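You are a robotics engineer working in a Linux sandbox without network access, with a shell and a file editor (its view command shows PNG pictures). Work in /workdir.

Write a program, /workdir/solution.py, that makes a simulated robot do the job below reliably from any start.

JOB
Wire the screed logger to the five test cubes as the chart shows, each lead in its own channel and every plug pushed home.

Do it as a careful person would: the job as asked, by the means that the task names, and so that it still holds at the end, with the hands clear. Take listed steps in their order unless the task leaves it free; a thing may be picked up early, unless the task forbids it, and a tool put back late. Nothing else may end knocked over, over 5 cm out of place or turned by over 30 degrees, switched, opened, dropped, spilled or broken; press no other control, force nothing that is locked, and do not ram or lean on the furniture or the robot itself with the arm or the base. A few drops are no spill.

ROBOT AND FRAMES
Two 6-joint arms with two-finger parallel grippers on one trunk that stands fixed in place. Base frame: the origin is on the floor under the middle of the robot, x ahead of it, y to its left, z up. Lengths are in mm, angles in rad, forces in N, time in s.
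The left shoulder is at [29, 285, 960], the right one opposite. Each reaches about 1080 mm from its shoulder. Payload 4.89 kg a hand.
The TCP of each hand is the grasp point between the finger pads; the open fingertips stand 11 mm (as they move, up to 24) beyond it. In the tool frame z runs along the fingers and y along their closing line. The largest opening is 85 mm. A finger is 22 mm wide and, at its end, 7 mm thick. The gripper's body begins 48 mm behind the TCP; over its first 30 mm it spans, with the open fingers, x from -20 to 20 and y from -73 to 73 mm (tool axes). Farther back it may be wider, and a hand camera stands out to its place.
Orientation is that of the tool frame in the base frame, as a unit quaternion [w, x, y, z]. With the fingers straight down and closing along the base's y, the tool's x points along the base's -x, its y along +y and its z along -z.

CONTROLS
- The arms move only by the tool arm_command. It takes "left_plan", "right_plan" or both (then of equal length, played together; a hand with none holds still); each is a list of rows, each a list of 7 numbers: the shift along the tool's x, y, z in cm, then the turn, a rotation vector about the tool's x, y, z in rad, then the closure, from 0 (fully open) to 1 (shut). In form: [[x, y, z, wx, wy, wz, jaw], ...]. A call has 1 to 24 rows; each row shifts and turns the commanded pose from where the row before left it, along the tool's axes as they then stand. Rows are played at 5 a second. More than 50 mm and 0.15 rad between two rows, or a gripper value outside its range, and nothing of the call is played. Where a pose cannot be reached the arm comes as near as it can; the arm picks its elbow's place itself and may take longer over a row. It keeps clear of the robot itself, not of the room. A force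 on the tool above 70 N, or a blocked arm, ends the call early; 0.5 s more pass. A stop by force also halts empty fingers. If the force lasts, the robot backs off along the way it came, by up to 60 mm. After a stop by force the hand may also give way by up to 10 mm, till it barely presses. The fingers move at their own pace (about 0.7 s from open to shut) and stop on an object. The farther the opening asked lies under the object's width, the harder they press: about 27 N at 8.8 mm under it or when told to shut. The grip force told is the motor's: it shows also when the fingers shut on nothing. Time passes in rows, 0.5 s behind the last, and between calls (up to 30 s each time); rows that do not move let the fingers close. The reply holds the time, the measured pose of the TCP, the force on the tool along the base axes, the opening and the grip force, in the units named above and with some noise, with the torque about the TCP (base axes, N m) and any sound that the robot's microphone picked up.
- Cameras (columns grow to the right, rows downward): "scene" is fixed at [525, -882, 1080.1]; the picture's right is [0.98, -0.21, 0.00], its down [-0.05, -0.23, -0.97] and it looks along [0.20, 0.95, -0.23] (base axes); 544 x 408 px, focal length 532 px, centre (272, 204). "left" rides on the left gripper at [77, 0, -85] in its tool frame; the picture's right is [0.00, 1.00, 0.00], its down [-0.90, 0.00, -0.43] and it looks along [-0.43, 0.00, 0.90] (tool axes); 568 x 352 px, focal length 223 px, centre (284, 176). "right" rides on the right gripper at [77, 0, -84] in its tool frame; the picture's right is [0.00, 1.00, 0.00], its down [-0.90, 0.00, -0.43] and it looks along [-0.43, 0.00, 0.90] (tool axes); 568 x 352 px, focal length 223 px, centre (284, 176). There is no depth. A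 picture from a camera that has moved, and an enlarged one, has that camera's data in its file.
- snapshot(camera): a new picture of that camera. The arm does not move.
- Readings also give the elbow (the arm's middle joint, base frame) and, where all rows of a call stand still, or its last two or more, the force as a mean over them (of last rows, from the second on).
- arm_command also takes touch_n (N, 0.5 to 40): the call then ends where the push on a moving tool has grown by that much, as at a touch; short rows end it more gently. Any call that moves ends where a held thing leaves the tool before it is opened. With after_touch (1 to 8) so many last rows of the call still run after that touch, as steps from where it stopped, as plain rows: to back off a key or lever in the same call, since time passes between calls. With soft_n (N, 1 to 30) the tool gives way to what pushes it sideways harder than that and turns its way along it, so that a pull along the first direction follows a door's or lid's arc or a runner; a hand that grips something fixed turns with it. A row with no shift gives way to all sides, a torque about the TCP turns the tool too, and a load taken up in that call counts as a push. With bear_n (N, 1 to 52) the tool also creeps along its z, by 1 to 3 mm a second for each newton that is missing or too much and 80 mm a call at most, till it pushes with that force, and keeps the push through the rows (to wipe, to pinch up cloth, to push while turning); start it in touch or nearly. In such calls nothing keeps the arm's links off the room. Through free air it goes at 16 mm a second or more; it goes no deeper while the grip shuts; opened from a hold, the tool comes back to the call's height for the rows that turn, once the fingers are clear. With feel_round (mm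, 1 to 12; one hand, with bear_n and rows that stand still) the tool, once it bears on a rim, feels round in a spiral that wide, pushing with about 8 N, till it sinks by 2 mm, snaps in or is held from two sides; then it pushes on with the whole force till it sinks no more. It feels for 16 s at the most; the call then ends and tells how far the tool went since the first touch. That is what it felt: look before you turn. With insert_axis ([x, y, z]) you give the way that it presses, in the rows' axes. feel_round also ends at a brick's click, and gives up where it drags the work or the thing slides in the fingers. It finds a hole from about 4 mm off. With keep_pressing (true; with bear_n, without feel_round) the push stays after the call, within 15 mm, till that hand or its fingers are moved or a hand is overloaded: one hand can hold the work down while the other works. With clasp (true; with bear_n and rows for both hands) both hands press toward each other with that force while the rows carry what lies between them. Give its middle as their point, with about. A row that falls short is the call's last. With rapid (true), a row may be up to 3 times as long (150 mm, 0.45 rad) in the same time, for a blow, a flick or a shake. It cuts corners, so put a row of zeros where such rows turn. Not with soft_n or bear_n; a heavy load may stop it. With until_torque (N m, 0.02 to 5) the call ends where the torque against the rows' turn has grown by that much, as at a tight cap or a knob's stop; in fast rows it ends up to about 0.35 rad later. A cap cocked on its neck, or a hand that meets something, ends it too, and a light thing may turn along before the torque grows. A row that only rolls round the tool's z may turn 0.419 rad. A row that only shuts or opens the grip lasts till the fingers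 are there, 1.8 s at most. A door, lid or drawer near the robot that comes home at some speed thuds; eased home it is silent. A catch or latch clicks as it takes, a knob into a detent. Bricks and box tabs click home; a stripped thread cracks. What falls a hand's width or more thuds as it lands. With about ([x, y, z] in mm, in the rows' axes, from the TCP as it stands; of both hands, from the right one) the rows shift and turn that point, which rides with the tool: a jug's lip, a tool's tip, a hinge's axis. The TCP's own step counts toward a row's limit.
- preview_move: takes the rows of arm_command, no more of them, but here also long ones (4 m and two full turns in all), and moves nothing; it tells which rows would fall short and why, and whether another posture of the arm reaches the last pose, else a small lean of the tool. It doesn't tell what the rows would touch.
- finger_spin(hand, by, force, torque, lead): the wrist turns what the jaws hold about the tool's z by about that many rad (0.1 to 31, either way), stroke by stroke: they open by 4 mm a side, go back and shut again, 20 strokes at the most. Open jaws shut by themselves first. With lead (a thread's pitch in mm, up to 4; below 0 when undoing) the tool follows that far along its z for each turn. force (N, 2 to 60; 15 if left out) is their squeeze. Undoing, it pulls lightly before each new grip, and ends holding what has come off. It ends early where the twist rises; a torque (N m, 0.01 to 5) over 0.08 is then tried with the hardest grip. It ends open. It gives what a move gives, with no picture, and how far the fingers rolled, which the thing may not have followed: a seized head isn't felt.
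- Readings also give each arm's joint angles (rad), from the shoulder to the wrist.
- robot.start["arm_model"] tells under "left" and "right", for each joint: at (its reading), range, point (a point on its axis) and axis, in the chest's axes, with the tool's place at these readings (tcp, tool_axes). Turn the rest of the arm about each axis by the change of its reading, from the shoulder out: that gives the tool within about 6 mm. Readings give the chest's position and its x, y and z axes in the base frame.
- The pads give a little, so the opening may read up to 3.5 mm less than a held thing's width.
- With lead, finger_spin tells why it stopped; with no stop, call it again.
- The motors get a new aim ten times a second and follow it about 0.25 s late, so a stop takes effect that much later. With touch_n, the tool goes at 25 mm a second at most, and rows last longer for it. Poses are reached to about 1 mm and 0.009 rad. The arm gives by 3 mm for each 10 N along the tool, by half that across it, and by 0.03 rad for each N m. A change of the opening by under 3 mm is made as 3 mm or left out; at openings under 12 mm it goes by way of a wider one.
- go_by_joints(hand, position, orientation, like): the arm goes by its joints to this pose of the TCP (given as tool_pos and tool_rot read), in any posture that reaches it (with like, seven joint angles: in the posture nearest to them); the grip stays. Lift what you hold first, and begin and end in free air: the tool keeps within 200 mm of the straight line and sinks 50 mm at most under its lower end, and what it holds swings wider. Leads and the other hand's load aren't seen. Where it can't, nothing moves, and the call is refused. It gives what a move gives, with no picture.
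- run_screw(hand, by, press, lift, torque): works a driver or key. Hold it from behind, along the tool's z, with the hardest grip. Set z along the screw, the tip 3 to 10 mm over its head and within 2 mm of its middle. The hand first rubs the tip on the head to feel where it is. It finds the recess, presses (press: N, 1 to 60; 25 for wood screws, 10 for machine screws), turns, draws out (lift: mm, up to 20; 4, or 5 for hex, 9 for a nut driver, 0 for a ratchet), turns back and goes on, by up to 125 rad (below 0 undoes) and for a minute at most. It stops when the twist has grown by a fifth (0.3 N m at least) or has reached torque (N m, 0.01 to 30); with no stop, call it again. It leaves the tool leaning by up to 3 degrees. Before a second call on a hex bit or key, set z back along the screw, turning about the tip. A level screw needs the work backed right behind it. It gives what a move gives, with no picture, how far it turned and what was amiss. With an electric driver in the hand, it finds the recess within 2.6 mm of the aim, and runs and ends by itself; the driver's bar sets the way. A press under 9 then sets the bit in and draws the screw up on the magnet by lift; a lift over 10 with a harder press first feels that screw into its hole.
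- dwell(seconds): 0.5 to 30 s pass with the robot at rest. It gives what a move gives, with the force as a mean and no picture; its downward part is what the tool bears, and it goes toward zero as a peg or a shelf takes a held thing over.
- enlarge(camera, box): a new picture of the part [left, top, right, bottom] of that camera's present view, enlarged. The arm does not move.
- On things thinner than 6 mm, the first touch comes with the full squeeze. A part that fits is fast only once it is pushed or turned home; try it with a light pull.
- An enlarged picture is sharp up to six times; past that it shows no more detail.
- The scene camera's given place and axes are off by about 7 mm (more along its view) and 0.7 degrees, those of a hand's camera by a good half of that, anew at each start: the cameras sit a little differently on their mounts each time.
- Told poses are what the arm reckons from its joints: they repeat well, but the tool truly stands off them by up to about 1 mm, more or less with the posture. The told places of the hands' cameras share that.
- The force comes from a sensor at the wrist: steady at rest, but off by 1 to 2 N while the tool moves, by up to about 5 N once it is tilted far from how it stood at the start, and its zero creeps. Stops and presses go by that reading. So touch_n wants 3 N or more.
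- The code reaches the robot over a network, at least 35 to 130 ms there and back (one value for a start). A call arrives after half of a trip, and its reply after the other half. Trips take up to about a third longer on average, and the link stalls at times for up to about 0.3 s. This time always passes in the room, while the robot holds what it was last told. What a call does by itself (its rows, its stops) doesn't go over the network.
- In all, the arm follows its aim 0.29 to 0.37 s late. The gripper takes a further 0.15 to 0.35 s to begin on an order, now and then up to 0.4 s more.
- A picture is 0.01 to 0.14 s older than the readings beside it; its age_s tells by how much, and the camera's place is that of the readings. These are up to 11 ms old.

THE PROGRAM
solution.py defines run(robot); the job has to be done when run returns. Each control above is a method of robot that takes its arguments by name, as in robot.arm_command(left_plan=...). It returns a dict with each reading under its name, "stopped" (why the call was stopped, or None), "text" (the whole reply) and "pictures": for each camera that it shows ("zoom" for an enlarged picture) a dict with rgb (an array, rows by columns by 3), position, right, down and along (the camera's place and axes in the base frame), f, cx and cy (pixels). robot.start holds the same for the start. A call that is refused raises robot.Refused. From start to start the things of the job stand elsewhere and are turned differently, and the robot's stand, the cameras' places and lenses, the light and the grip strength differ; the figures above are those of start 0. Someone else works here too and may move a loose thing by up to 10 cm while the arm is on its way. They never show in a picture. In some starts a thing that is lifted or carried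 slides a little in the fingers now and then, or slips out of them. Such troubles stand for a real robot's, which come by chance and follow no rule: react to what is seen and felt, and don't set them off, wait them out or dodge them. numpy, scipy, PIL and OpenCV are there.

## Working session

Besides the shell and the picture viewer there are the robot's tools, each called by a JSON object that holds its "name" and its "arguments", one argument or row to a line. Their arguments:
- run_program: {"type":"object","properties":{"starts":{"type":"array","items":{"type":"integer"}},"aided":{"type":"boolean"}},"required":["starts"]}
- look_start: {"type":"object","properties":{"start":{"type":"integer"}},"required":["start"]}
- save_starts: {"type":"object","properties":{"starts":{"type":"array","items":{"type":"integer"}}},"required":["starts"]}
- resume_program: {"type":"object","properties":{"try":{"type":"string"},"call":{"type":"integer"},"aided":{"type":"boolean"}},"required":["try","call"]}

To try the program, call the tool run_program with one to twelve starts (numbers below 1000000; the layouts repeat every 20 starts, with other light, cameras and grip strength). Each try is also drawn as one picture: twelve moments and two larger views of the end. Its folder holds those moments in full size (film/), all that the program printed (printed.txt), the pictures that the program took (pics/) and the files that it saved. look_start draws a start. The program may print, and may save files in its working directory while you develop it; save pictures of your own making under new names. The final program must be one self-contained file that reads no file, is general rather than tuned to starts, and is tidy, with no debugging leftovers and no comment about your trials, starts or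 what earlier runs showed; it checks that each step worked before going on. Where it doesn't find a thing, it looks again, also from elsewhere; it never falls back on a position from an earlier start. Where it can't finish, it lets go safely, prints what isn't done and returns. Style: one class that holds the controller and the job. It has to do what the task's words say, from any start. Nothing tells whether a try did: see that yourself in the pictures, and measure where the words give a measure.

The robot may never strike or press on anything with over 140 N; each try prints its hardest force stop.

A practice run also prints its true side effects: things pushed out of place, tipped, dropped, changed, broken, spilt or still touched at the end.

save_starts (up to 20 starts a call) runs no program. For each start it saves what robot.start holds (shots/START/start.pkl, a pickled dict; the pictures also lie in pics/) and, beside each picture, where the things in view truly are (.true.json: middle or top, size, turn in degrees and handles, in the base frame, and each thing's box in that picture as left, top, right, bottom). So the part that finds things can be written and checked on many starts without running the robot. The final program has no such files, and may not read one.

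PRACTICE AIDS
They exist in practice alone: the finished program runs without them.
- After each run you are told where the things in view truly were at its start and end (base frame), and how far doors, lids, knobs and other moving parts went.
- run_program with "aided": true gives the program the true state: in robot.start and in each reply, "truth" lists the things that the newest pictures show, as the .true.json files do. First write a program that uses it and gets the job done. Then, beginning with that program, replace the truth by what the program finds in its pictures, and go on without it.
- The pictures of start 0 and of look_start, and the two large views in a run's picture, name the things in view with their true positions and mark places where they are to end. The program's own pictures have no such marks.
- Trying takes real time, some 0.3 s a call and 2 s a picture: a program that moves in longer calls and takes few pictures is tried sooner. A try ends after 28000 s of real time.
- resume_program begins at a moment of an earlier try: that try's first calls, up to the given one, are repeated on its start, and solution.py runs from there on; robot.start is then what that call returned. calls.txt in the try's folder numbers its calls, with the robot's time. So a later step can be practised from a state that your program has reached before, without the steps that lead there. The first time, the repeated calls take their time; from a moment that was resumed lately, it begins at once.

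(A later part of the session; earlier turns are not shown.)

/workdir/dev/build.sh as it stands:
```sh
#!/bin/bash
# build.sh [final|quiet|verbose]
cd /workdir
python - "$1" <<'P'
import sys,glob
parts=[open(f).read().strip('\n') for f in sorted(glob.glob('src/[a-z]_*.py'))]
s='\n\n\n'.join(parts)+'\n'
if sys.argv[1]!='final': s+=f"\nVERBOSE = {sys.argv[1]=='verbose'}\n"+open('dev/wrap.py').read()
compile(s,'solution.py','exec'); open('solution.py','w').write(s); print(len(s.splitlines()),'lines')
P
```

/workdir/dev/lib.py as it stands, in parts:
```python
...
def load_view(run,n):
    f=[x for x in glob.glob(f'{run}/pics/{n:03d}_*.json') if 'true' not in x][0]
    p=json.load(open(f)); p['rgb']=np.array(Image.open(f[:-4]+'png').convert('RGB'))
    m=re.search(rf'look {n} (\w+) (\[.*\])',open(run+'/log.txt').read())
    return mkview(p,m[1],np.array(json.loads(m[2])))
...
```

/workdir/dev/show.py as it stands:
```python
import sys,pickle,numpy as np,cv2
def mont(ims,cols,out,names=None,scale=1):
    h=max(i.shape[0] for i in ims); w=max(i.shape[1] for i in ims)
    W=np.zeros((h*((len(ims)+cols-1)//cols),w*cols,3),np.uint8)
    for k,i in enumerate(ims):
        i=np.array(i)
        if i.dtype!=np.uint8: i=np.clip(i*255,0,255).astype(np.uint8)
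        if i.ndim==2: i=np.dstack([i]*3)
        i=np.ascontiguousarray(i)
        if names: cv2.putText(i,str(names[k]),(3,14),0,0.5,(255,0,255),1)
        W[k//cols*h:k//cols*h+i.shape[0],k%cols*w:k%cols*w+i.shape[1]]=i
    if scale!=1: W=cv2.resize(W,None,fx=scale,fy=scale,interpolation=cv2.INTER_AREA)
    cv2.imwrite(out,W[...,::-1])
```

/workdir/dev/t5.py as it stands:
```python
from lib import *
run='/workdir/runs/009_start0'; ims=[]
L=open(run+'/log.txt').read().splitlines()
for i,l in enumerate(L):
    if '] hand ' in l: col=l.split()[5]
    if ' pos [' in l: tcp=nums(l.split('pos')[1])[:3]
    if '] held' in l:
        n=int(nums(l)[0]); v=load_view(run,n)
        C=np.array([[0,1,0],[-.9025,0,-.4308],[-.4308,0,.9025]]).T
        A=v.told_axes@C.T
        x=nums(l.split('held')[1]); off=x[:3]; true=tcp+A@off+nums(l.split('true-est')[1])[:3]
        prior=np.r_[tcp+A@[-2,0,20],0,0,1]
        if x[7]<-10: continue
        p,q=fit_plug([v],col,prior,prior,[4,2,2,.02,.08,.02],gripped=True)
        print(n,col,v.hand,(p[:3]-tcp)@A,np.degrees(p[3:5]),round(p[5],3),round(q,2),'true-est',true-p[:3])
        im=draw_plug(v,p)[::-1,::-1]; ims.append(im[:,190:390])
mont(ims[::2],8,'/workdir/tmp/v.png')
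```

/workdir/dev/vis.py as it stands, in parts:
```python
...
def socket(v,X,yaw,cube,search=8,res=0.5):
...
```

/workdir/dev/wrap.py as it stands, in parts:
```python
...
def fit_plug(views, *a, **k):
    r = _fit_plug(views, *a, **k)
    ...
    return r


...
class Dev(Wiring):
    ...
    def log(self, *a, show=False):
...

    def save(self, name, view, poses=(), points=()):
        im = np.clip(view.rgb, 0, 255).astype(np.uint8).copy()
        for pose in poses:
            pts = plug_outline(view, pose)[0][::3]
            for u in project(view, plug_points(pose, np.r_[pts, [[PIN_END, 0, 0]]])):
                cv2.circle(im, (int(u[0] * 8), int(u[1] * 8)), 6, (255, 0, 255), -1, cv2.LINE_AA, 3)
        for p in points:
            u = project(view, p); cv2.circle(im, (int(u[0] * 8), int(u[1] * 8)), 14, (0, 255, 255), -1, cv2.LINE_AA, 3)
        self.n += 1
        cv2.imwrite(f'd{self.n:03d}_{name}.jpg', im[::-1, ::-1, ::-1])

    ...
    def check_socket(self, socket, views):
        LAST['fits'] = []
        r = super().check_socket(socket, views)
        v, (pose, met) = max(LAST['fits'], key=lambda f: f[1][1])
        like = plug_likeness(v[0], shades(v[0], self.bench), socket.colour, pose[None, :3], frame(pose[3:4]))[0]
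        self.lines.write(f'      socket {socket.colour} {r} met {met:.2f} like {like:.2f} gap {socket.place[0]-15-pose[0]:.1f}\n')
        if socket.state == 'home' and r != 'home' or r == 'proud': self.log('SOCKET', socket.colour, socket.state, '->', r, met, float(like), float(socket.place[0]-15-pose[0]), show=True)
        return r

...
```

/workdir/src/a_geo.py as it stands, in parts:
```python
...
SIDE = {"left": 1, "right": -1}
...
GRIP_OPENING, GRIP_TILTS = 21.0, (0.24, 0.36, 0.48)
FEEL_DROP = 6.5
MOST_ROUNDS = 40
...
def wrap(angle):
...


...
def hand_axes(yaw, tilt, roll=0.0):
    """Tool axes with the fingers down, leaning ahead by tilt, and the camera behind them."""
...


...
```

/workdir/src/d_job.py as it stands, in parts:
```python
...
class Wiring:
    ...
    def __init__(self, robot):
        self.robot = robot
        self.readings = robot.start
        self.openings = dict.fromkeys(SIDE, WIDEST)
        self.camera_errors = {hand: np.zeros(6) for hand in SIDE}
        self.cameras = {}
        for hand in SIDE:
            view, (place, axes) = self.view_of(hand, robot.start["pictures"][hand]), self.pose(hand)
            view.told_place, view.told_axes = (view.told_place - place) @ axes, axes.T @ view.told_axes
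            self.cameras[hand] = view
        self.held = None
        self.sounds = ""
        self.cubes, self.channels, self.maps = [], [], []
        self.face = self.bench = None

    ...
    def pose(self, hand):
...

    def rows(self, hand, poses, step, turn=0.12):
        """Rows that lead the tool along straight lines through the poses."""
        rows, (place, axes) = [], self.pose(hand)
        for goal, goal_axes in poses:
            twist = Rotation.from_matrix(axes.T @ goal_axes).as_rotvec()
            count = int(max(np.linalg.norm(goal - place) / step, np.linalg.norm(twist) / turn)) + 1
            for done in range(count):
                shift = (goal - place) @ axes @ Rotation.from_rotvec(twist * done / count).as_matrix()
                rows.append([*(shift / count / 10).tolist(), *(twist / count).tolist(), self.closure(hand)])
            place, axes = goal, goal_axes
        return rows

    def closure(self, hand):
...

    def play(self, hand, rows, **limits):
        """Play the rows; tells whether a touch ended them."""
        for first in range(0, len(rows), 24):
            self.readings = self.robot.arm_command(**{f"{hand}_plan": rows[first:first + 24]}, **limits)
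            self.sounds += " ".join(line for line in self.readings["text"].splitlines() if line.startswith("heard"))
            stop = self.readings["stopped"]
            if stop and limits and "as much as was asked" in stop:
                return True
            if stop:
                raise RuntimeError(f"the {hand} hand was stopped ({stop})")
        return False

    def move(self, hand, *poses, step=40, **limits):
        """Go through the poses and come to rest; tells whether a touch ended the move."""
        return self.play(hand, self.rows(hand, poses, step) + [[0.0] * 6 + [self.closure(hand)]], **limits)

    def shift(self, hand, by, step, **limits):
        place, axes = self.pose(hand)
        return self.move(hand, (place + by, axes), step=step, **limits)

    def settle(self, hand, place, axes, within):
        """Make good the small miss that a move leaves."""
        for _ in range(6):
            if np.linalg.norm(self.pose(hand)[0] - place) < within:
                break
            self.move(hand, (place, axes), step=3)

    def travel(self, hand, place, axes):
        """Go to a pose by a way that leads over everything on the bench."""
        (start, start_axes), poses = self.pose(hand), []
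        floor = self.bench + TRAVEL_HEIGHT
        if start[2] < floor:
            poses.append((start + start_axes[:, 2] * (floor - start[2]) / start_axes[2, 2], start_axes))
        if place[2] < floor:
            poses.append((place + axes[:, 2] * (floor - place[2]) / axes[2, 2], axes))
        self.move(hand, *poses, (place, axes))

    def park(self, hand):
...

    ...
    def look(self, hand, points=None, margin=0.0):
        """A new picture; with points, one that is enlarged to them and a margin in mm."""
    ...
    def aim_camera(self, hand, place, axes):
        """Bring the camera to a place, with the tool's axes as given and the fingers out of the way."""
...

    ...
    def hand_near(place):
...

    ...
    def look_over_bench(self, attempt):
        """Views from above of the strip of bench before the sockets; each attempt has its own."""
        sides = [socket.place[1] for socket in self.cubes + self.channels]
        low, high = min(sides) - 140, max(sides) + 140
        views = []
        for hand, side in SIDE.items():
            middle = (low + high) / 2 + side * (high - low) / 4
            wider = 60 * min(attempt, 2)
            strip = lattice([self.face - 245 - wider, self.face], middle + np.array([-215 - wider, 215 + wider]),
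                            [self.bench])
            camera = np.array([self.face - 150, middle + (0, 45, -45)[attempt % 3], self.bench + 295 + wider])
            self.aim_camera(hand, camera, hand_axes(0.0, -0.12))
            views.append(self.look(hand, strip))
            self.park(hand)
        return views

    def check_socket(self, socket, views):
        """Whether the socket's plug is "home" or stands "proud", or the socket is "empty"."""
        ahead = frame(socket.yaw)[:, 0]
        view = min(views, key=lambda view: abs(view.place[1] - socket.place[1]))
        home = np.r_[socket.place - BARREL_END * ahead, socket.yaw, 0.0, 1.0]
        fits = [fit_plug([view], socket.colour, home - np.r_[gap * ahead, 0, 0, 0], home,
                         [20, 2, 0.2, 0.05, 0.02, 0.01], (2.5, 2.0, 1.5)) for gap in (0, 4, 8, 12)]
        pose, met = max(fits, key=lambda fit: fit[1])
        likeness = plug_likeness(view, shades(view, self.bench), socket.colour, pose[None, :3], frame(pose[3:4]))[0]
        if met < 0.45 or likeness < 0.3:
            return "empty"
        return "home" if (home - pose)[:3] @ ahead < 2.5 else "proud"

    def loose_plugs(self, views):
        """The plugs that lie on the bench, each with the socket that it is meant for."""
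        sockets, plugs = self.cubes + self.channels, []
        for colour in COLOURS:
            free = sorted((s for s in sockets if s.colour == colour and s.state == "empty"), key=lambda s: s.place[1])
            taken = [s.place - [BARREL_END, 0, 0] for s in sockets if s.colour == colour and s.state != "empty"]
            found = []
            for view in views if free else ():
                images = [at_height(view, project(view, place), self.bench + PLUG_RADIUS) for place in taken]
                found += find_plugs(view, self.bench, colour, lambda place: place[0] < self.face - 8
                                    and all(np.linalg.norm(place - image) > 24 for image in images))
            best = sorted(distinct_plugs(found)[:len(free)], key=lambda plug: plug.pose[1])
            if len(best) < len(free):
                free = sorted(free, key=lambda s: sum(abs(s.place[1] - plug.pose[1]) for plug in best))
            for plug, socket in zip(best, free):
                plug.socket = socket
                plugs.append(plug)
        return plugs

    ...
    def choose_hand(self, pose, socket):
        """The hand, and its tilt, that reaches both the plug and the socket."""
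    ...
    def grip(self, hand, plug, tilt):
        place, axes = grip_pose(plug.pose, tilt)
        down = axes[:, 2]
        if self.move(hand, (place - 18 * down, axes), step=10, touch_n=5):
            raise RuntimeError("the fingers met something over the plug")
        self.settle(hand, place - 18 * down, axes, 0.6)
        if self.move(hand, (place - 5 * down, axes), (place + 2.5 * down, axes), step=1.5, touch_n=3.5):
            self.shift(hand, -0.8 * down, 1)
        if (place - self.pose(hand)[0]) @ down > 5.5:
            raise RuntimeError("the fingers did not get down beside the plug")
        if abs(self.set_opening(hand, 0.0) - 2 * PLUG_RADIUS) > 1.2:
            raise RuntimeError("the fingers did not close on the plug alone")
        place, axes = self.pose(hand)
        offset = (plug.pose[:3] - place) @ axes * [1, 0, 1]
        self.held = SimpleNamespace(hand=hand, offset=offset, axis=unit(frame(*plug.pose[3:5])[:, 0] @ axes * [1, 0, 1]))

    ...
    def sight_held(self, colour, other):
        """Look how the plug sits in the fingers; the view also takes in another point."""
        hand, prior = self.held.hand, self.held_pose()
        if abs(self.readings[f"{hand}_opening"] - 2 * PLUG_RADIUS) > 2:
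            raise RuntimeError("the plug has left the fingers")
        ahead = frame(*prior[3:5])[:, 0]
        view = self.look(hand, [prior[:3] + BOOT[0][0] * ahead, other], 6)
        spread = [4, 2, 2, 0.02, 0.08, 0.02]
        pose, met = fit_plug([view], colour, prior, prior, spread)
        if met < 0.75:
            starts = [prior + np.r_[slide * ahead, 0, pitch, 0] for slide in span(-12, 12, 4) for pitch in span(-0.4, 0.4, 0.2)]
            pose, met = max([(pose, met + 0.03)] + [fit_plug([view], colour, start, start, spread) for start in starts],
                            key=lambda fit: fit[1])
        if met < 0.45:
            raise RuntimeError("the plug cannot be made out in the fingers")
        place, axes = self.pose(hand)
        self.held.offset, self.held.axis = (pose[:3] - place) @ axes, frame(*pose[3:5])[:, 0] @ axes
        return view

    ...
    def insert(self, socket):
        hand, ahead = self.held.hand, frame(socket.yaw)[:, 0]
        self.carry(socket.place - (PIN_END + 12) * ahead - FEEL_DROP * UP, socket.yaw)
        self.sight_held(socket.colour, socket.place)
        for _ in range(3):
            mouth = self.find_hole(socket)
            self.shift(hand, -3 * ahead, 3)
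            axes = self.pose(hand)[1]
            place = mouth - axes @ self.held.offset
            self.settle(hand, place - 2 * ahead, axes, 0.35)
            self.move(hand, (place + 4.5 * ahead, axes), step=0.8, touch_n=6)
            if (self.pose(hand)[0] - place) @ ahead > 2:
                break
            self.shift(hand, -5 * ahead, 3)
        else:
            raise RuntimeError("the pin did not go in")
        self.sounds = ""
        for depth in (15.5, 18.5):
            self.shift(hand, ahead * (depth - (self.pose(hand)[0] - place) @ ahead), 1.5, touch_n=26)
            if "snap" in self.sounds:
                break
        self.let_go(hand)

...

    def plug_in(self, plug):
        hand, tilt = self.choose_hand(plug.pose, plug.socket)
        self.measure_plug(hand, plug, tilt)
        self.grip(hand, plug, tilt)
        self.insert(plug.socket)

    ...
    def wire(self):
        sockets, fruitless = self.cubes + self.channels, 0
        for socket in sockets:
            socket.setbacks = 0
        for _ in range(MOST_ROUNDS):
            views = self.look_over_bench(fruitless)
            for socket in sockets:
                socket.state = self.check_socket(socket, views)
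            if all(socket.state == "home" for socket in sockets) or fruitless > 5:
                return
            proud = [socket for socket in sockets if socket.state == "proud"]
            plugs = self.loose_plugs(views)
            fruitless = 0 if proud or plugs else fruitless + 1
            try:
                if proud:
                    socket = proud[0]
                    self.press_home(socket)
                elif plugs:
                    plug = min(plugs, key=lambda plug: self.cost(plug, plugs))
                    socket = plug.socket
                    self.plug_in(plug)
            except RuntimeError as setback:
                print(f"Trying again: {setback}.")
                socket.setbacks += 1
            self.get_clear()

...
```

View /workdir/tmp/v.png

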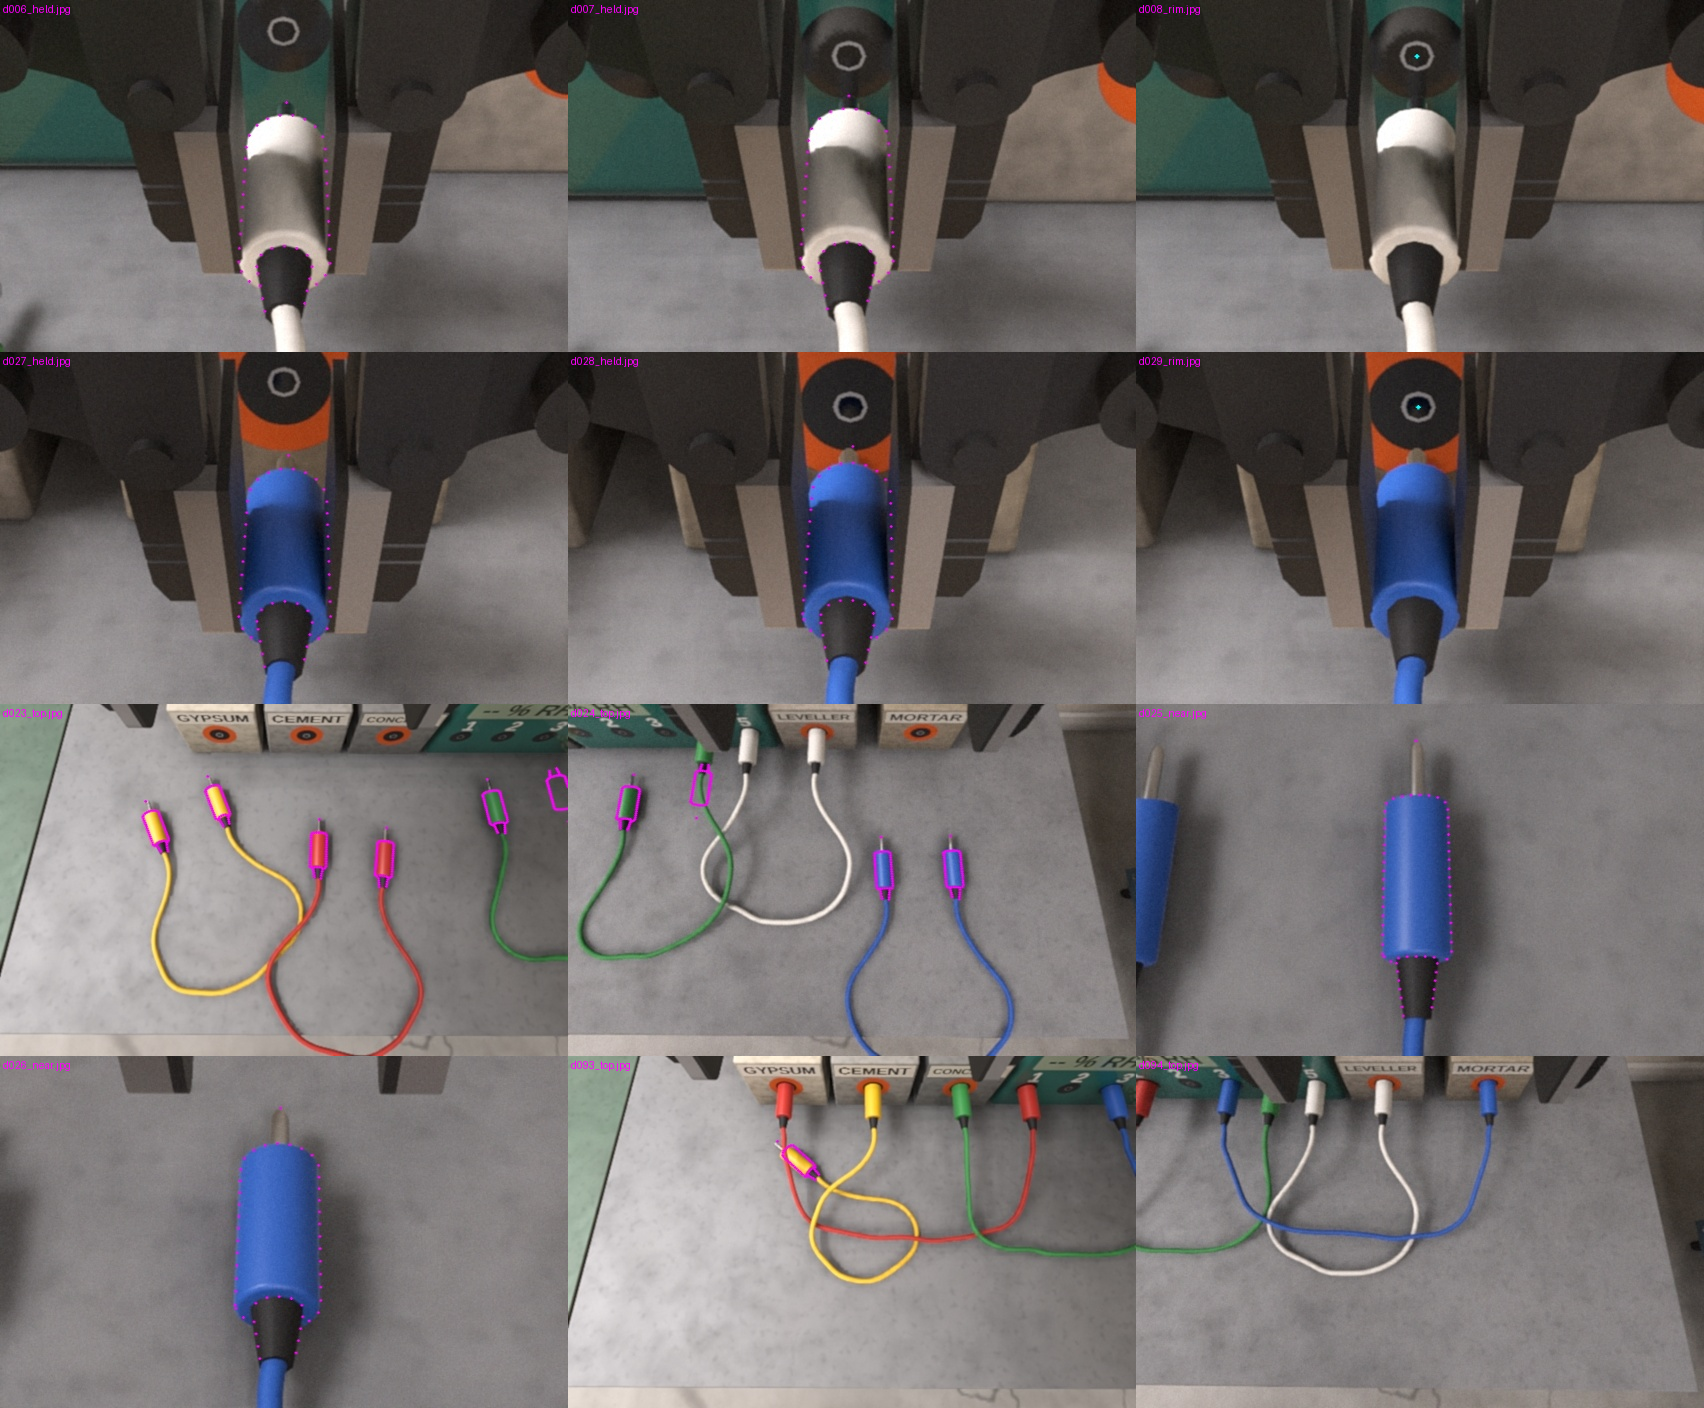

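```bash
cd /workdir/dev; python - <<'E'
s=open('lib.py').read()
s=s.replace("""    f=[x for x in glob.glob(f'{run}/pics/{n:03d}_*.json') if 'true' not in x][0]
""","""    looks=[int(x) for x in re.findall(r'look (\\d+) ',open(run+'/log.txt').read())]
    files=sorted(x for x in glob.glob(f'{run}/pics/*.json') if 'true' not in x and '/000_' not in x)
    f=files[looks.index(n)]
""")
open('lib.py','w').write(s)
E
ls ../runs/009_start0/pics | tail -4; grep -c 'look ' ../runs/009_start0/log.txt; python t5.py
```

```text
635_zoom.json
635_zoom.png
639_zoom.json
639_zoom.png
108
98 white right [-0.53 -1.04 18.39] [ 0.49 -1.43] 1.005 0.99 true-est [ 2.75  0.73 -3.32]
101 white right [-0.38 -0.72 18.27] [ 0.12 -0.04] 1.004 0.99 true-est [ 3.06  0.63 -3.08]
134 white right [ 0.17 -0.4  18.24] [ 0.21 -1.94] 1.006 0.99 true-est [ 3.02  0.   -3.79]
137 white right [-0.03 -1.02 18.27] [ 0.24 -0.44] 1.004 1.0 true-est [ 2.93  0.01 -2.53]
170 green right [-0.62 -0.6  17.9 ] [ 0.11 -1.32] 1.007 0.98 true-est [ 1.58 -0.   -2.11]
173 green right [-0.15 -0.67 17.75] [ 0.09 -0.28] 1.008 0.99 true-est [ 3.1   0.16 -2.89]
200 blue right [-1.29 -0.53 17.98] [ 0.57 -0.78] 1.007 0.93 true-est [ 2.19 -0.07 -3.02]
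203 blue right [-1.29 -0.68 17.88] [ 0.54 -0.28] 1.008 0.93 true-est [ 2.38  0.28 -2.08]
215 blue right [-1.19 -0.57 17.94] [ 0.92 -1.47] 1.009 0.92 true-est [ 1.92 -0.13 -1.62]
224 blue right [-0.84 -0.7  17.84] [0.87 0.04] 1.008 0.94 true-est [ 3.42  0.1  -2.89]
256 blue right [-0.5  -0.68 18.22] [ 0.83 -1.18] 1.007 0.96 true-est [ 1.47 -0.02 -1.49]
259 blue right [-0.26 -0.55 17.91] [ 0.44 -0.31] 1.008 0.96 true-est [ 2.   -0.05 -2.23]
271 blue right [-0.31 -0.61 17.95] [-0.08  0.77] 1.007 0.96 true-est [ 2.18  0.52 -2.32]
283 blue right [-0.5  -0.69 17.8 ] [0.33 0.65] 1.007 0.98 true-est [ 2.59  0.28 -2.79]
318 red left [ 0.22  0.08 18.68] [-0.22 -1.22] 1.006 0.96 true-est [ 1.99 -0.68 -2.44]
321 red left [ 0.44 -0.02 18.77] [ 0.54 -0.54] 1.005 0.97 true-est [ 2.8  -0.18 -1.37]
354 red left [-0.42 -0.11 19.37] [ 0.85 -1.36] 0.999 0.98 true-est [ 2.78 -0.09 -1.71]
357 red left [-0.37 -0.53 18.9 ] [-0.33  0.06] 1.011 0.85 true-est [ 2.18  0.03 -1.77]
391 yellow left [-0.8  -0.25 19.24] [ 0.45 -1.14] 1.0 0.96 true-est [ 4.   -0.05 -3.25]
394 yellow left [-0.69 -0.03 19.39] [ 0.39 -0.23] 1.003 0.92 true-est [ 3.63 -0.47 -2.38]
421 green left [-0.21 -0.04 19.1 ] [ 0.59 -1.81] 1.003 0.97 true-est [ 2.59 -0.96 -2.17]
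424 green left [ 0.08 -0.08 19.15] [ 0.13 -0.33] 1.001 0.97 true-est [ 2.29 -0.22 -2.23]
456 blue right [-3.14 -0.62 18.2 ] [ 0.63 -0.74] 1.006 0.89 true-est [ 0.56  0.22 -1.3 ]
459 blue right [-2.98 -0.86 18.11] [-0.18 -0.04] 1.006 0.91 true-est [ 2.53  0.37 -2.06]
471 blue right [-3.11 -0.43 18.22] [0.29 0.44] 1.005 0.92 true-est [ 3.62 -0.17 -3.21]
565 yellow left [-5.82  0.24 23.42] [0.88 6.98] 0.98 0.24 true-est [-1.63 -0.09 -9.95]
```

View /workdir/tmp/v.png

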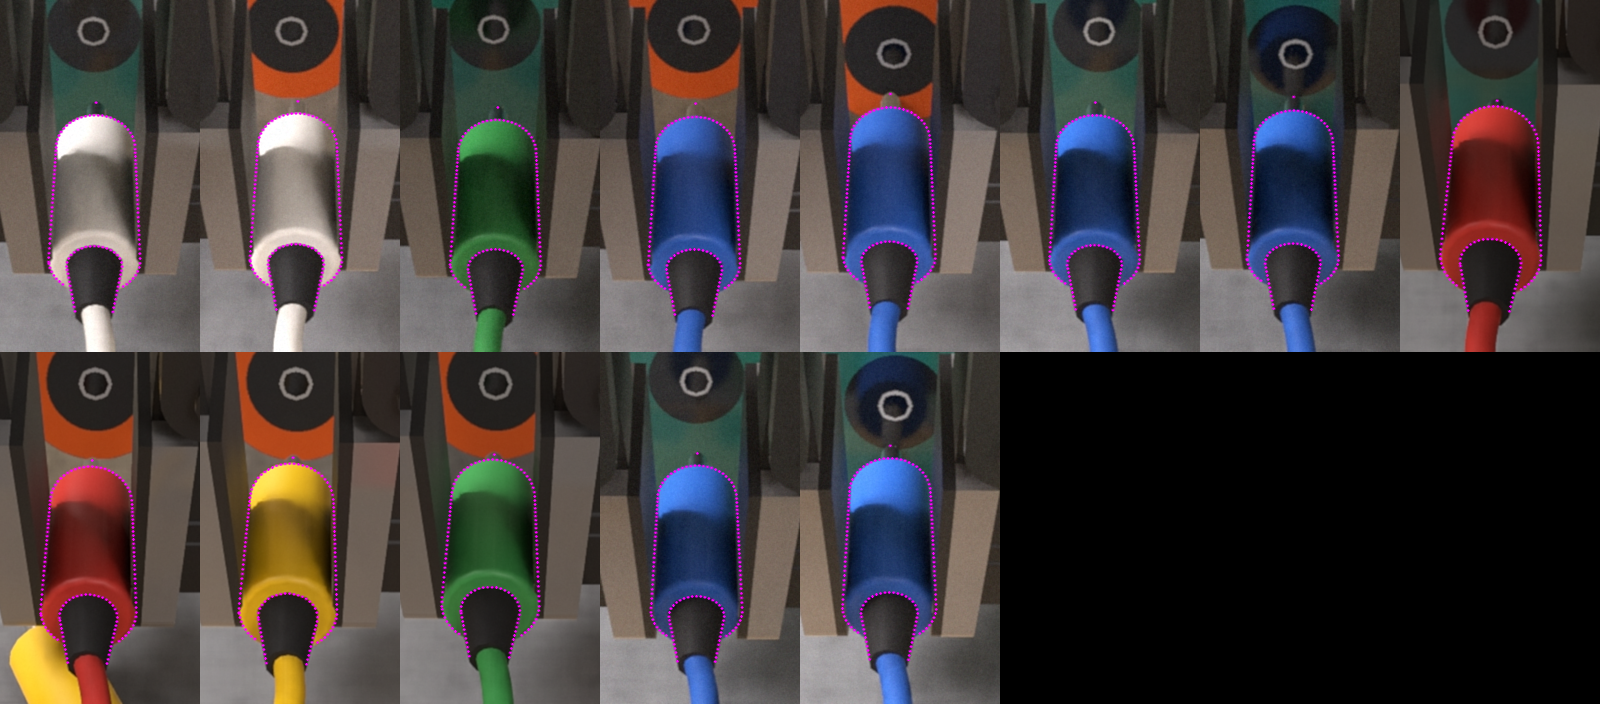

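```bash
cd /workdir; python - <<'E'
p='/workdir/src/d_job.py'; s=open(p).read()
def rep(a,b,n=1):
    global s
    assert s.count(a)>=1,a
    s=s.replace(a,b)
def cut(a,b,new):
    global s
    i=s.index(a); j=s.index(b,i); s=s[:i]+new+s[j:]
rep('''        self.held = None
        self.sounds = ""
        self.cubes, self.channels, self.maps = [], [], []
''','''        self.aims = {hand: self.pose(hand)[0] for hand in SIDE}
        self.held = None
        self.sounds = ""
        self.cubes, self.channels = [], []
''')
rep("rows, (place, axes) = [], self.pose(hand)\n","rows, place, axes = [], self.aims[hand], self.pose(hand)[1]\n")
rep('''            stop = self.readings["stopped"]
''','''            stop = self.readings["stopped"]
            if stop:
                self.aims[hand] = self.pose(hand)[0]
''')
cut('    def move(self','    def travel','''    def move(self, hand, *poses, step=40, **limits):
        """Go through the poses and come to rest; tells whether a touch ended the move. The arm
        stops a little off its aim each time, so the aim is kept apart from the measured place."""
        if self.play(hand, self.rows(hand, poses, step) + [[0.0] * 6 + [self.closure(hand)]], **limits):
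            return True
        miss = self.pose(hand)[0] - poses[-1][0]
        self.aims[hand] = poses[-1][0] + miss * (0.4 if np.linalg.norm(miss) < 2.5 else 1.0)
        return False

    def shift(self, hand, by, step, **limits):
        return self.move(hand, (self.aims[hand] + by, self.pose(hand)[1]), step=step, **limits)

''')
rep('''        self.settle(hand, place - 18 * down, axes, 0.6)
''','''        self.move(hand, (place - 16 * down, axes))
''')
rep('''            self.settle(hand, place - 2 * ahead, axes, 0.35)
            self.move(hand, (place + 4.5 * ahead, axes), step=0.8, touch_n=6)
            if (self.pose(hand)[0] - place) @ ahead > 2:
''','''            self.move(hand, (place - 2 * ahead, axes), step=4)
            self.move(hand, (place + 5.5 * ahead, axes), step=0.8, touch_n=10)
            if (self.pose(hand)[0] - place) @ ahead > 2.5:
''')
rep('''            self.shift(hand, ahead * (depth - (self.pose(hand)[0] - place) @ ahead), 1.5, touch_n=26)
            if "snap" in self.sounds:
                break
''','''            self.move(hand, (place + depth * ahead, axes), step=1.5, touch_n=26)
            if "snap" in self.sounds:
                break
        socket.state = "home" if "snap" in self.sounds else "proud"
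''')
rep("pose, met = fit_plug([view], colour, prior, prior, spread)","pose, met = fit_plug([view], colour, prior, prior, spread, gripped=True)")
rep("fit_plug([view], colour, start, start, spread) for","fit_plug([view], colour, start, start, spread, gripped=True) for")
rep("camera = np.array([self.face - 150, middle + (0, 45, -45)[attempt % 3], self.bench + 295 + wider])","camera = np.array([self.face - 125, middle + (0, 45, -45)[attempt % 3], self.bench + 335 + wider])")
rep('''    def check_socket(self, socket, views):''','''    def check_socket(self, socket, view):''')
rep('''        view = min(views, key=lambda view: abs(view.place[1] - socket.place[1]))
''','')
rep('''    def loose_plugs(self''','''    def inspect_socket(self, socket):
        hand = self.hand_near(socket.place)
        self.aim_camera(hand, socket.place + [-110, 0, 190], hand_axes(0.0, 0.2))
        socket.state = self.check_socket(socket, self.look(hand, socket.place - [22, 0, 0], 38))

    def loose_plugs(self''')
rep('''                socket.state = self.check_socket(socket, views)
''','''                view = min(views, key=lambda view: abs(view.place[1] - socket.place[1]))
                if self.check_socket(socket, view) != socket.state:
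                    self.inspect_socket(socket)
''')
rep('''    def plug_in(self, plug):
        hand, tilt = self.choose_hand(plug.pose, plug.socket)
''','''    def plug_in(self, plug):
        for hand in SIDE:
            self.park(hand)
        hand, tilt = self.choose_hand(plug.pose, plug.socket)
''')
open(p,'w').write(s)
p='/workdir/src/a_geo.py'; s=open(p).read(); rep('FEEL_DROP = 6.5','FEEL_DROP = 5.5'); open(p,'w').write(s)
p='/workdir/dev/wrap.py'; s=open(p).read()
rep("if socket.state == 'home' and r != 'home' or r == 'proud': self.log('SOCKET', socket.colour, socket.state, '->', r, met, float(like), float(socket.place[0]-15-pose[0]), show=True)",
"if socket.state != r or v[0].f > 600: self.log('SOCKET', 'near' if v[0].f > 600 else 'far', socket.colour, socket.state, '->', r, met, float(like), float(socket.place[0]-15-pose[0])); self.save('sock', v[0], [pose])")
rep("cv2.imwrite(f'd{self.n:03d}_{name}.jpg'","cv2.imwrite(f'd{self.calls:04d}_{self.n % 10}{name}.jpg'")
open(p,'w').write(s)
E
dev/build.sh quiet
```

```text
1191 lines
```

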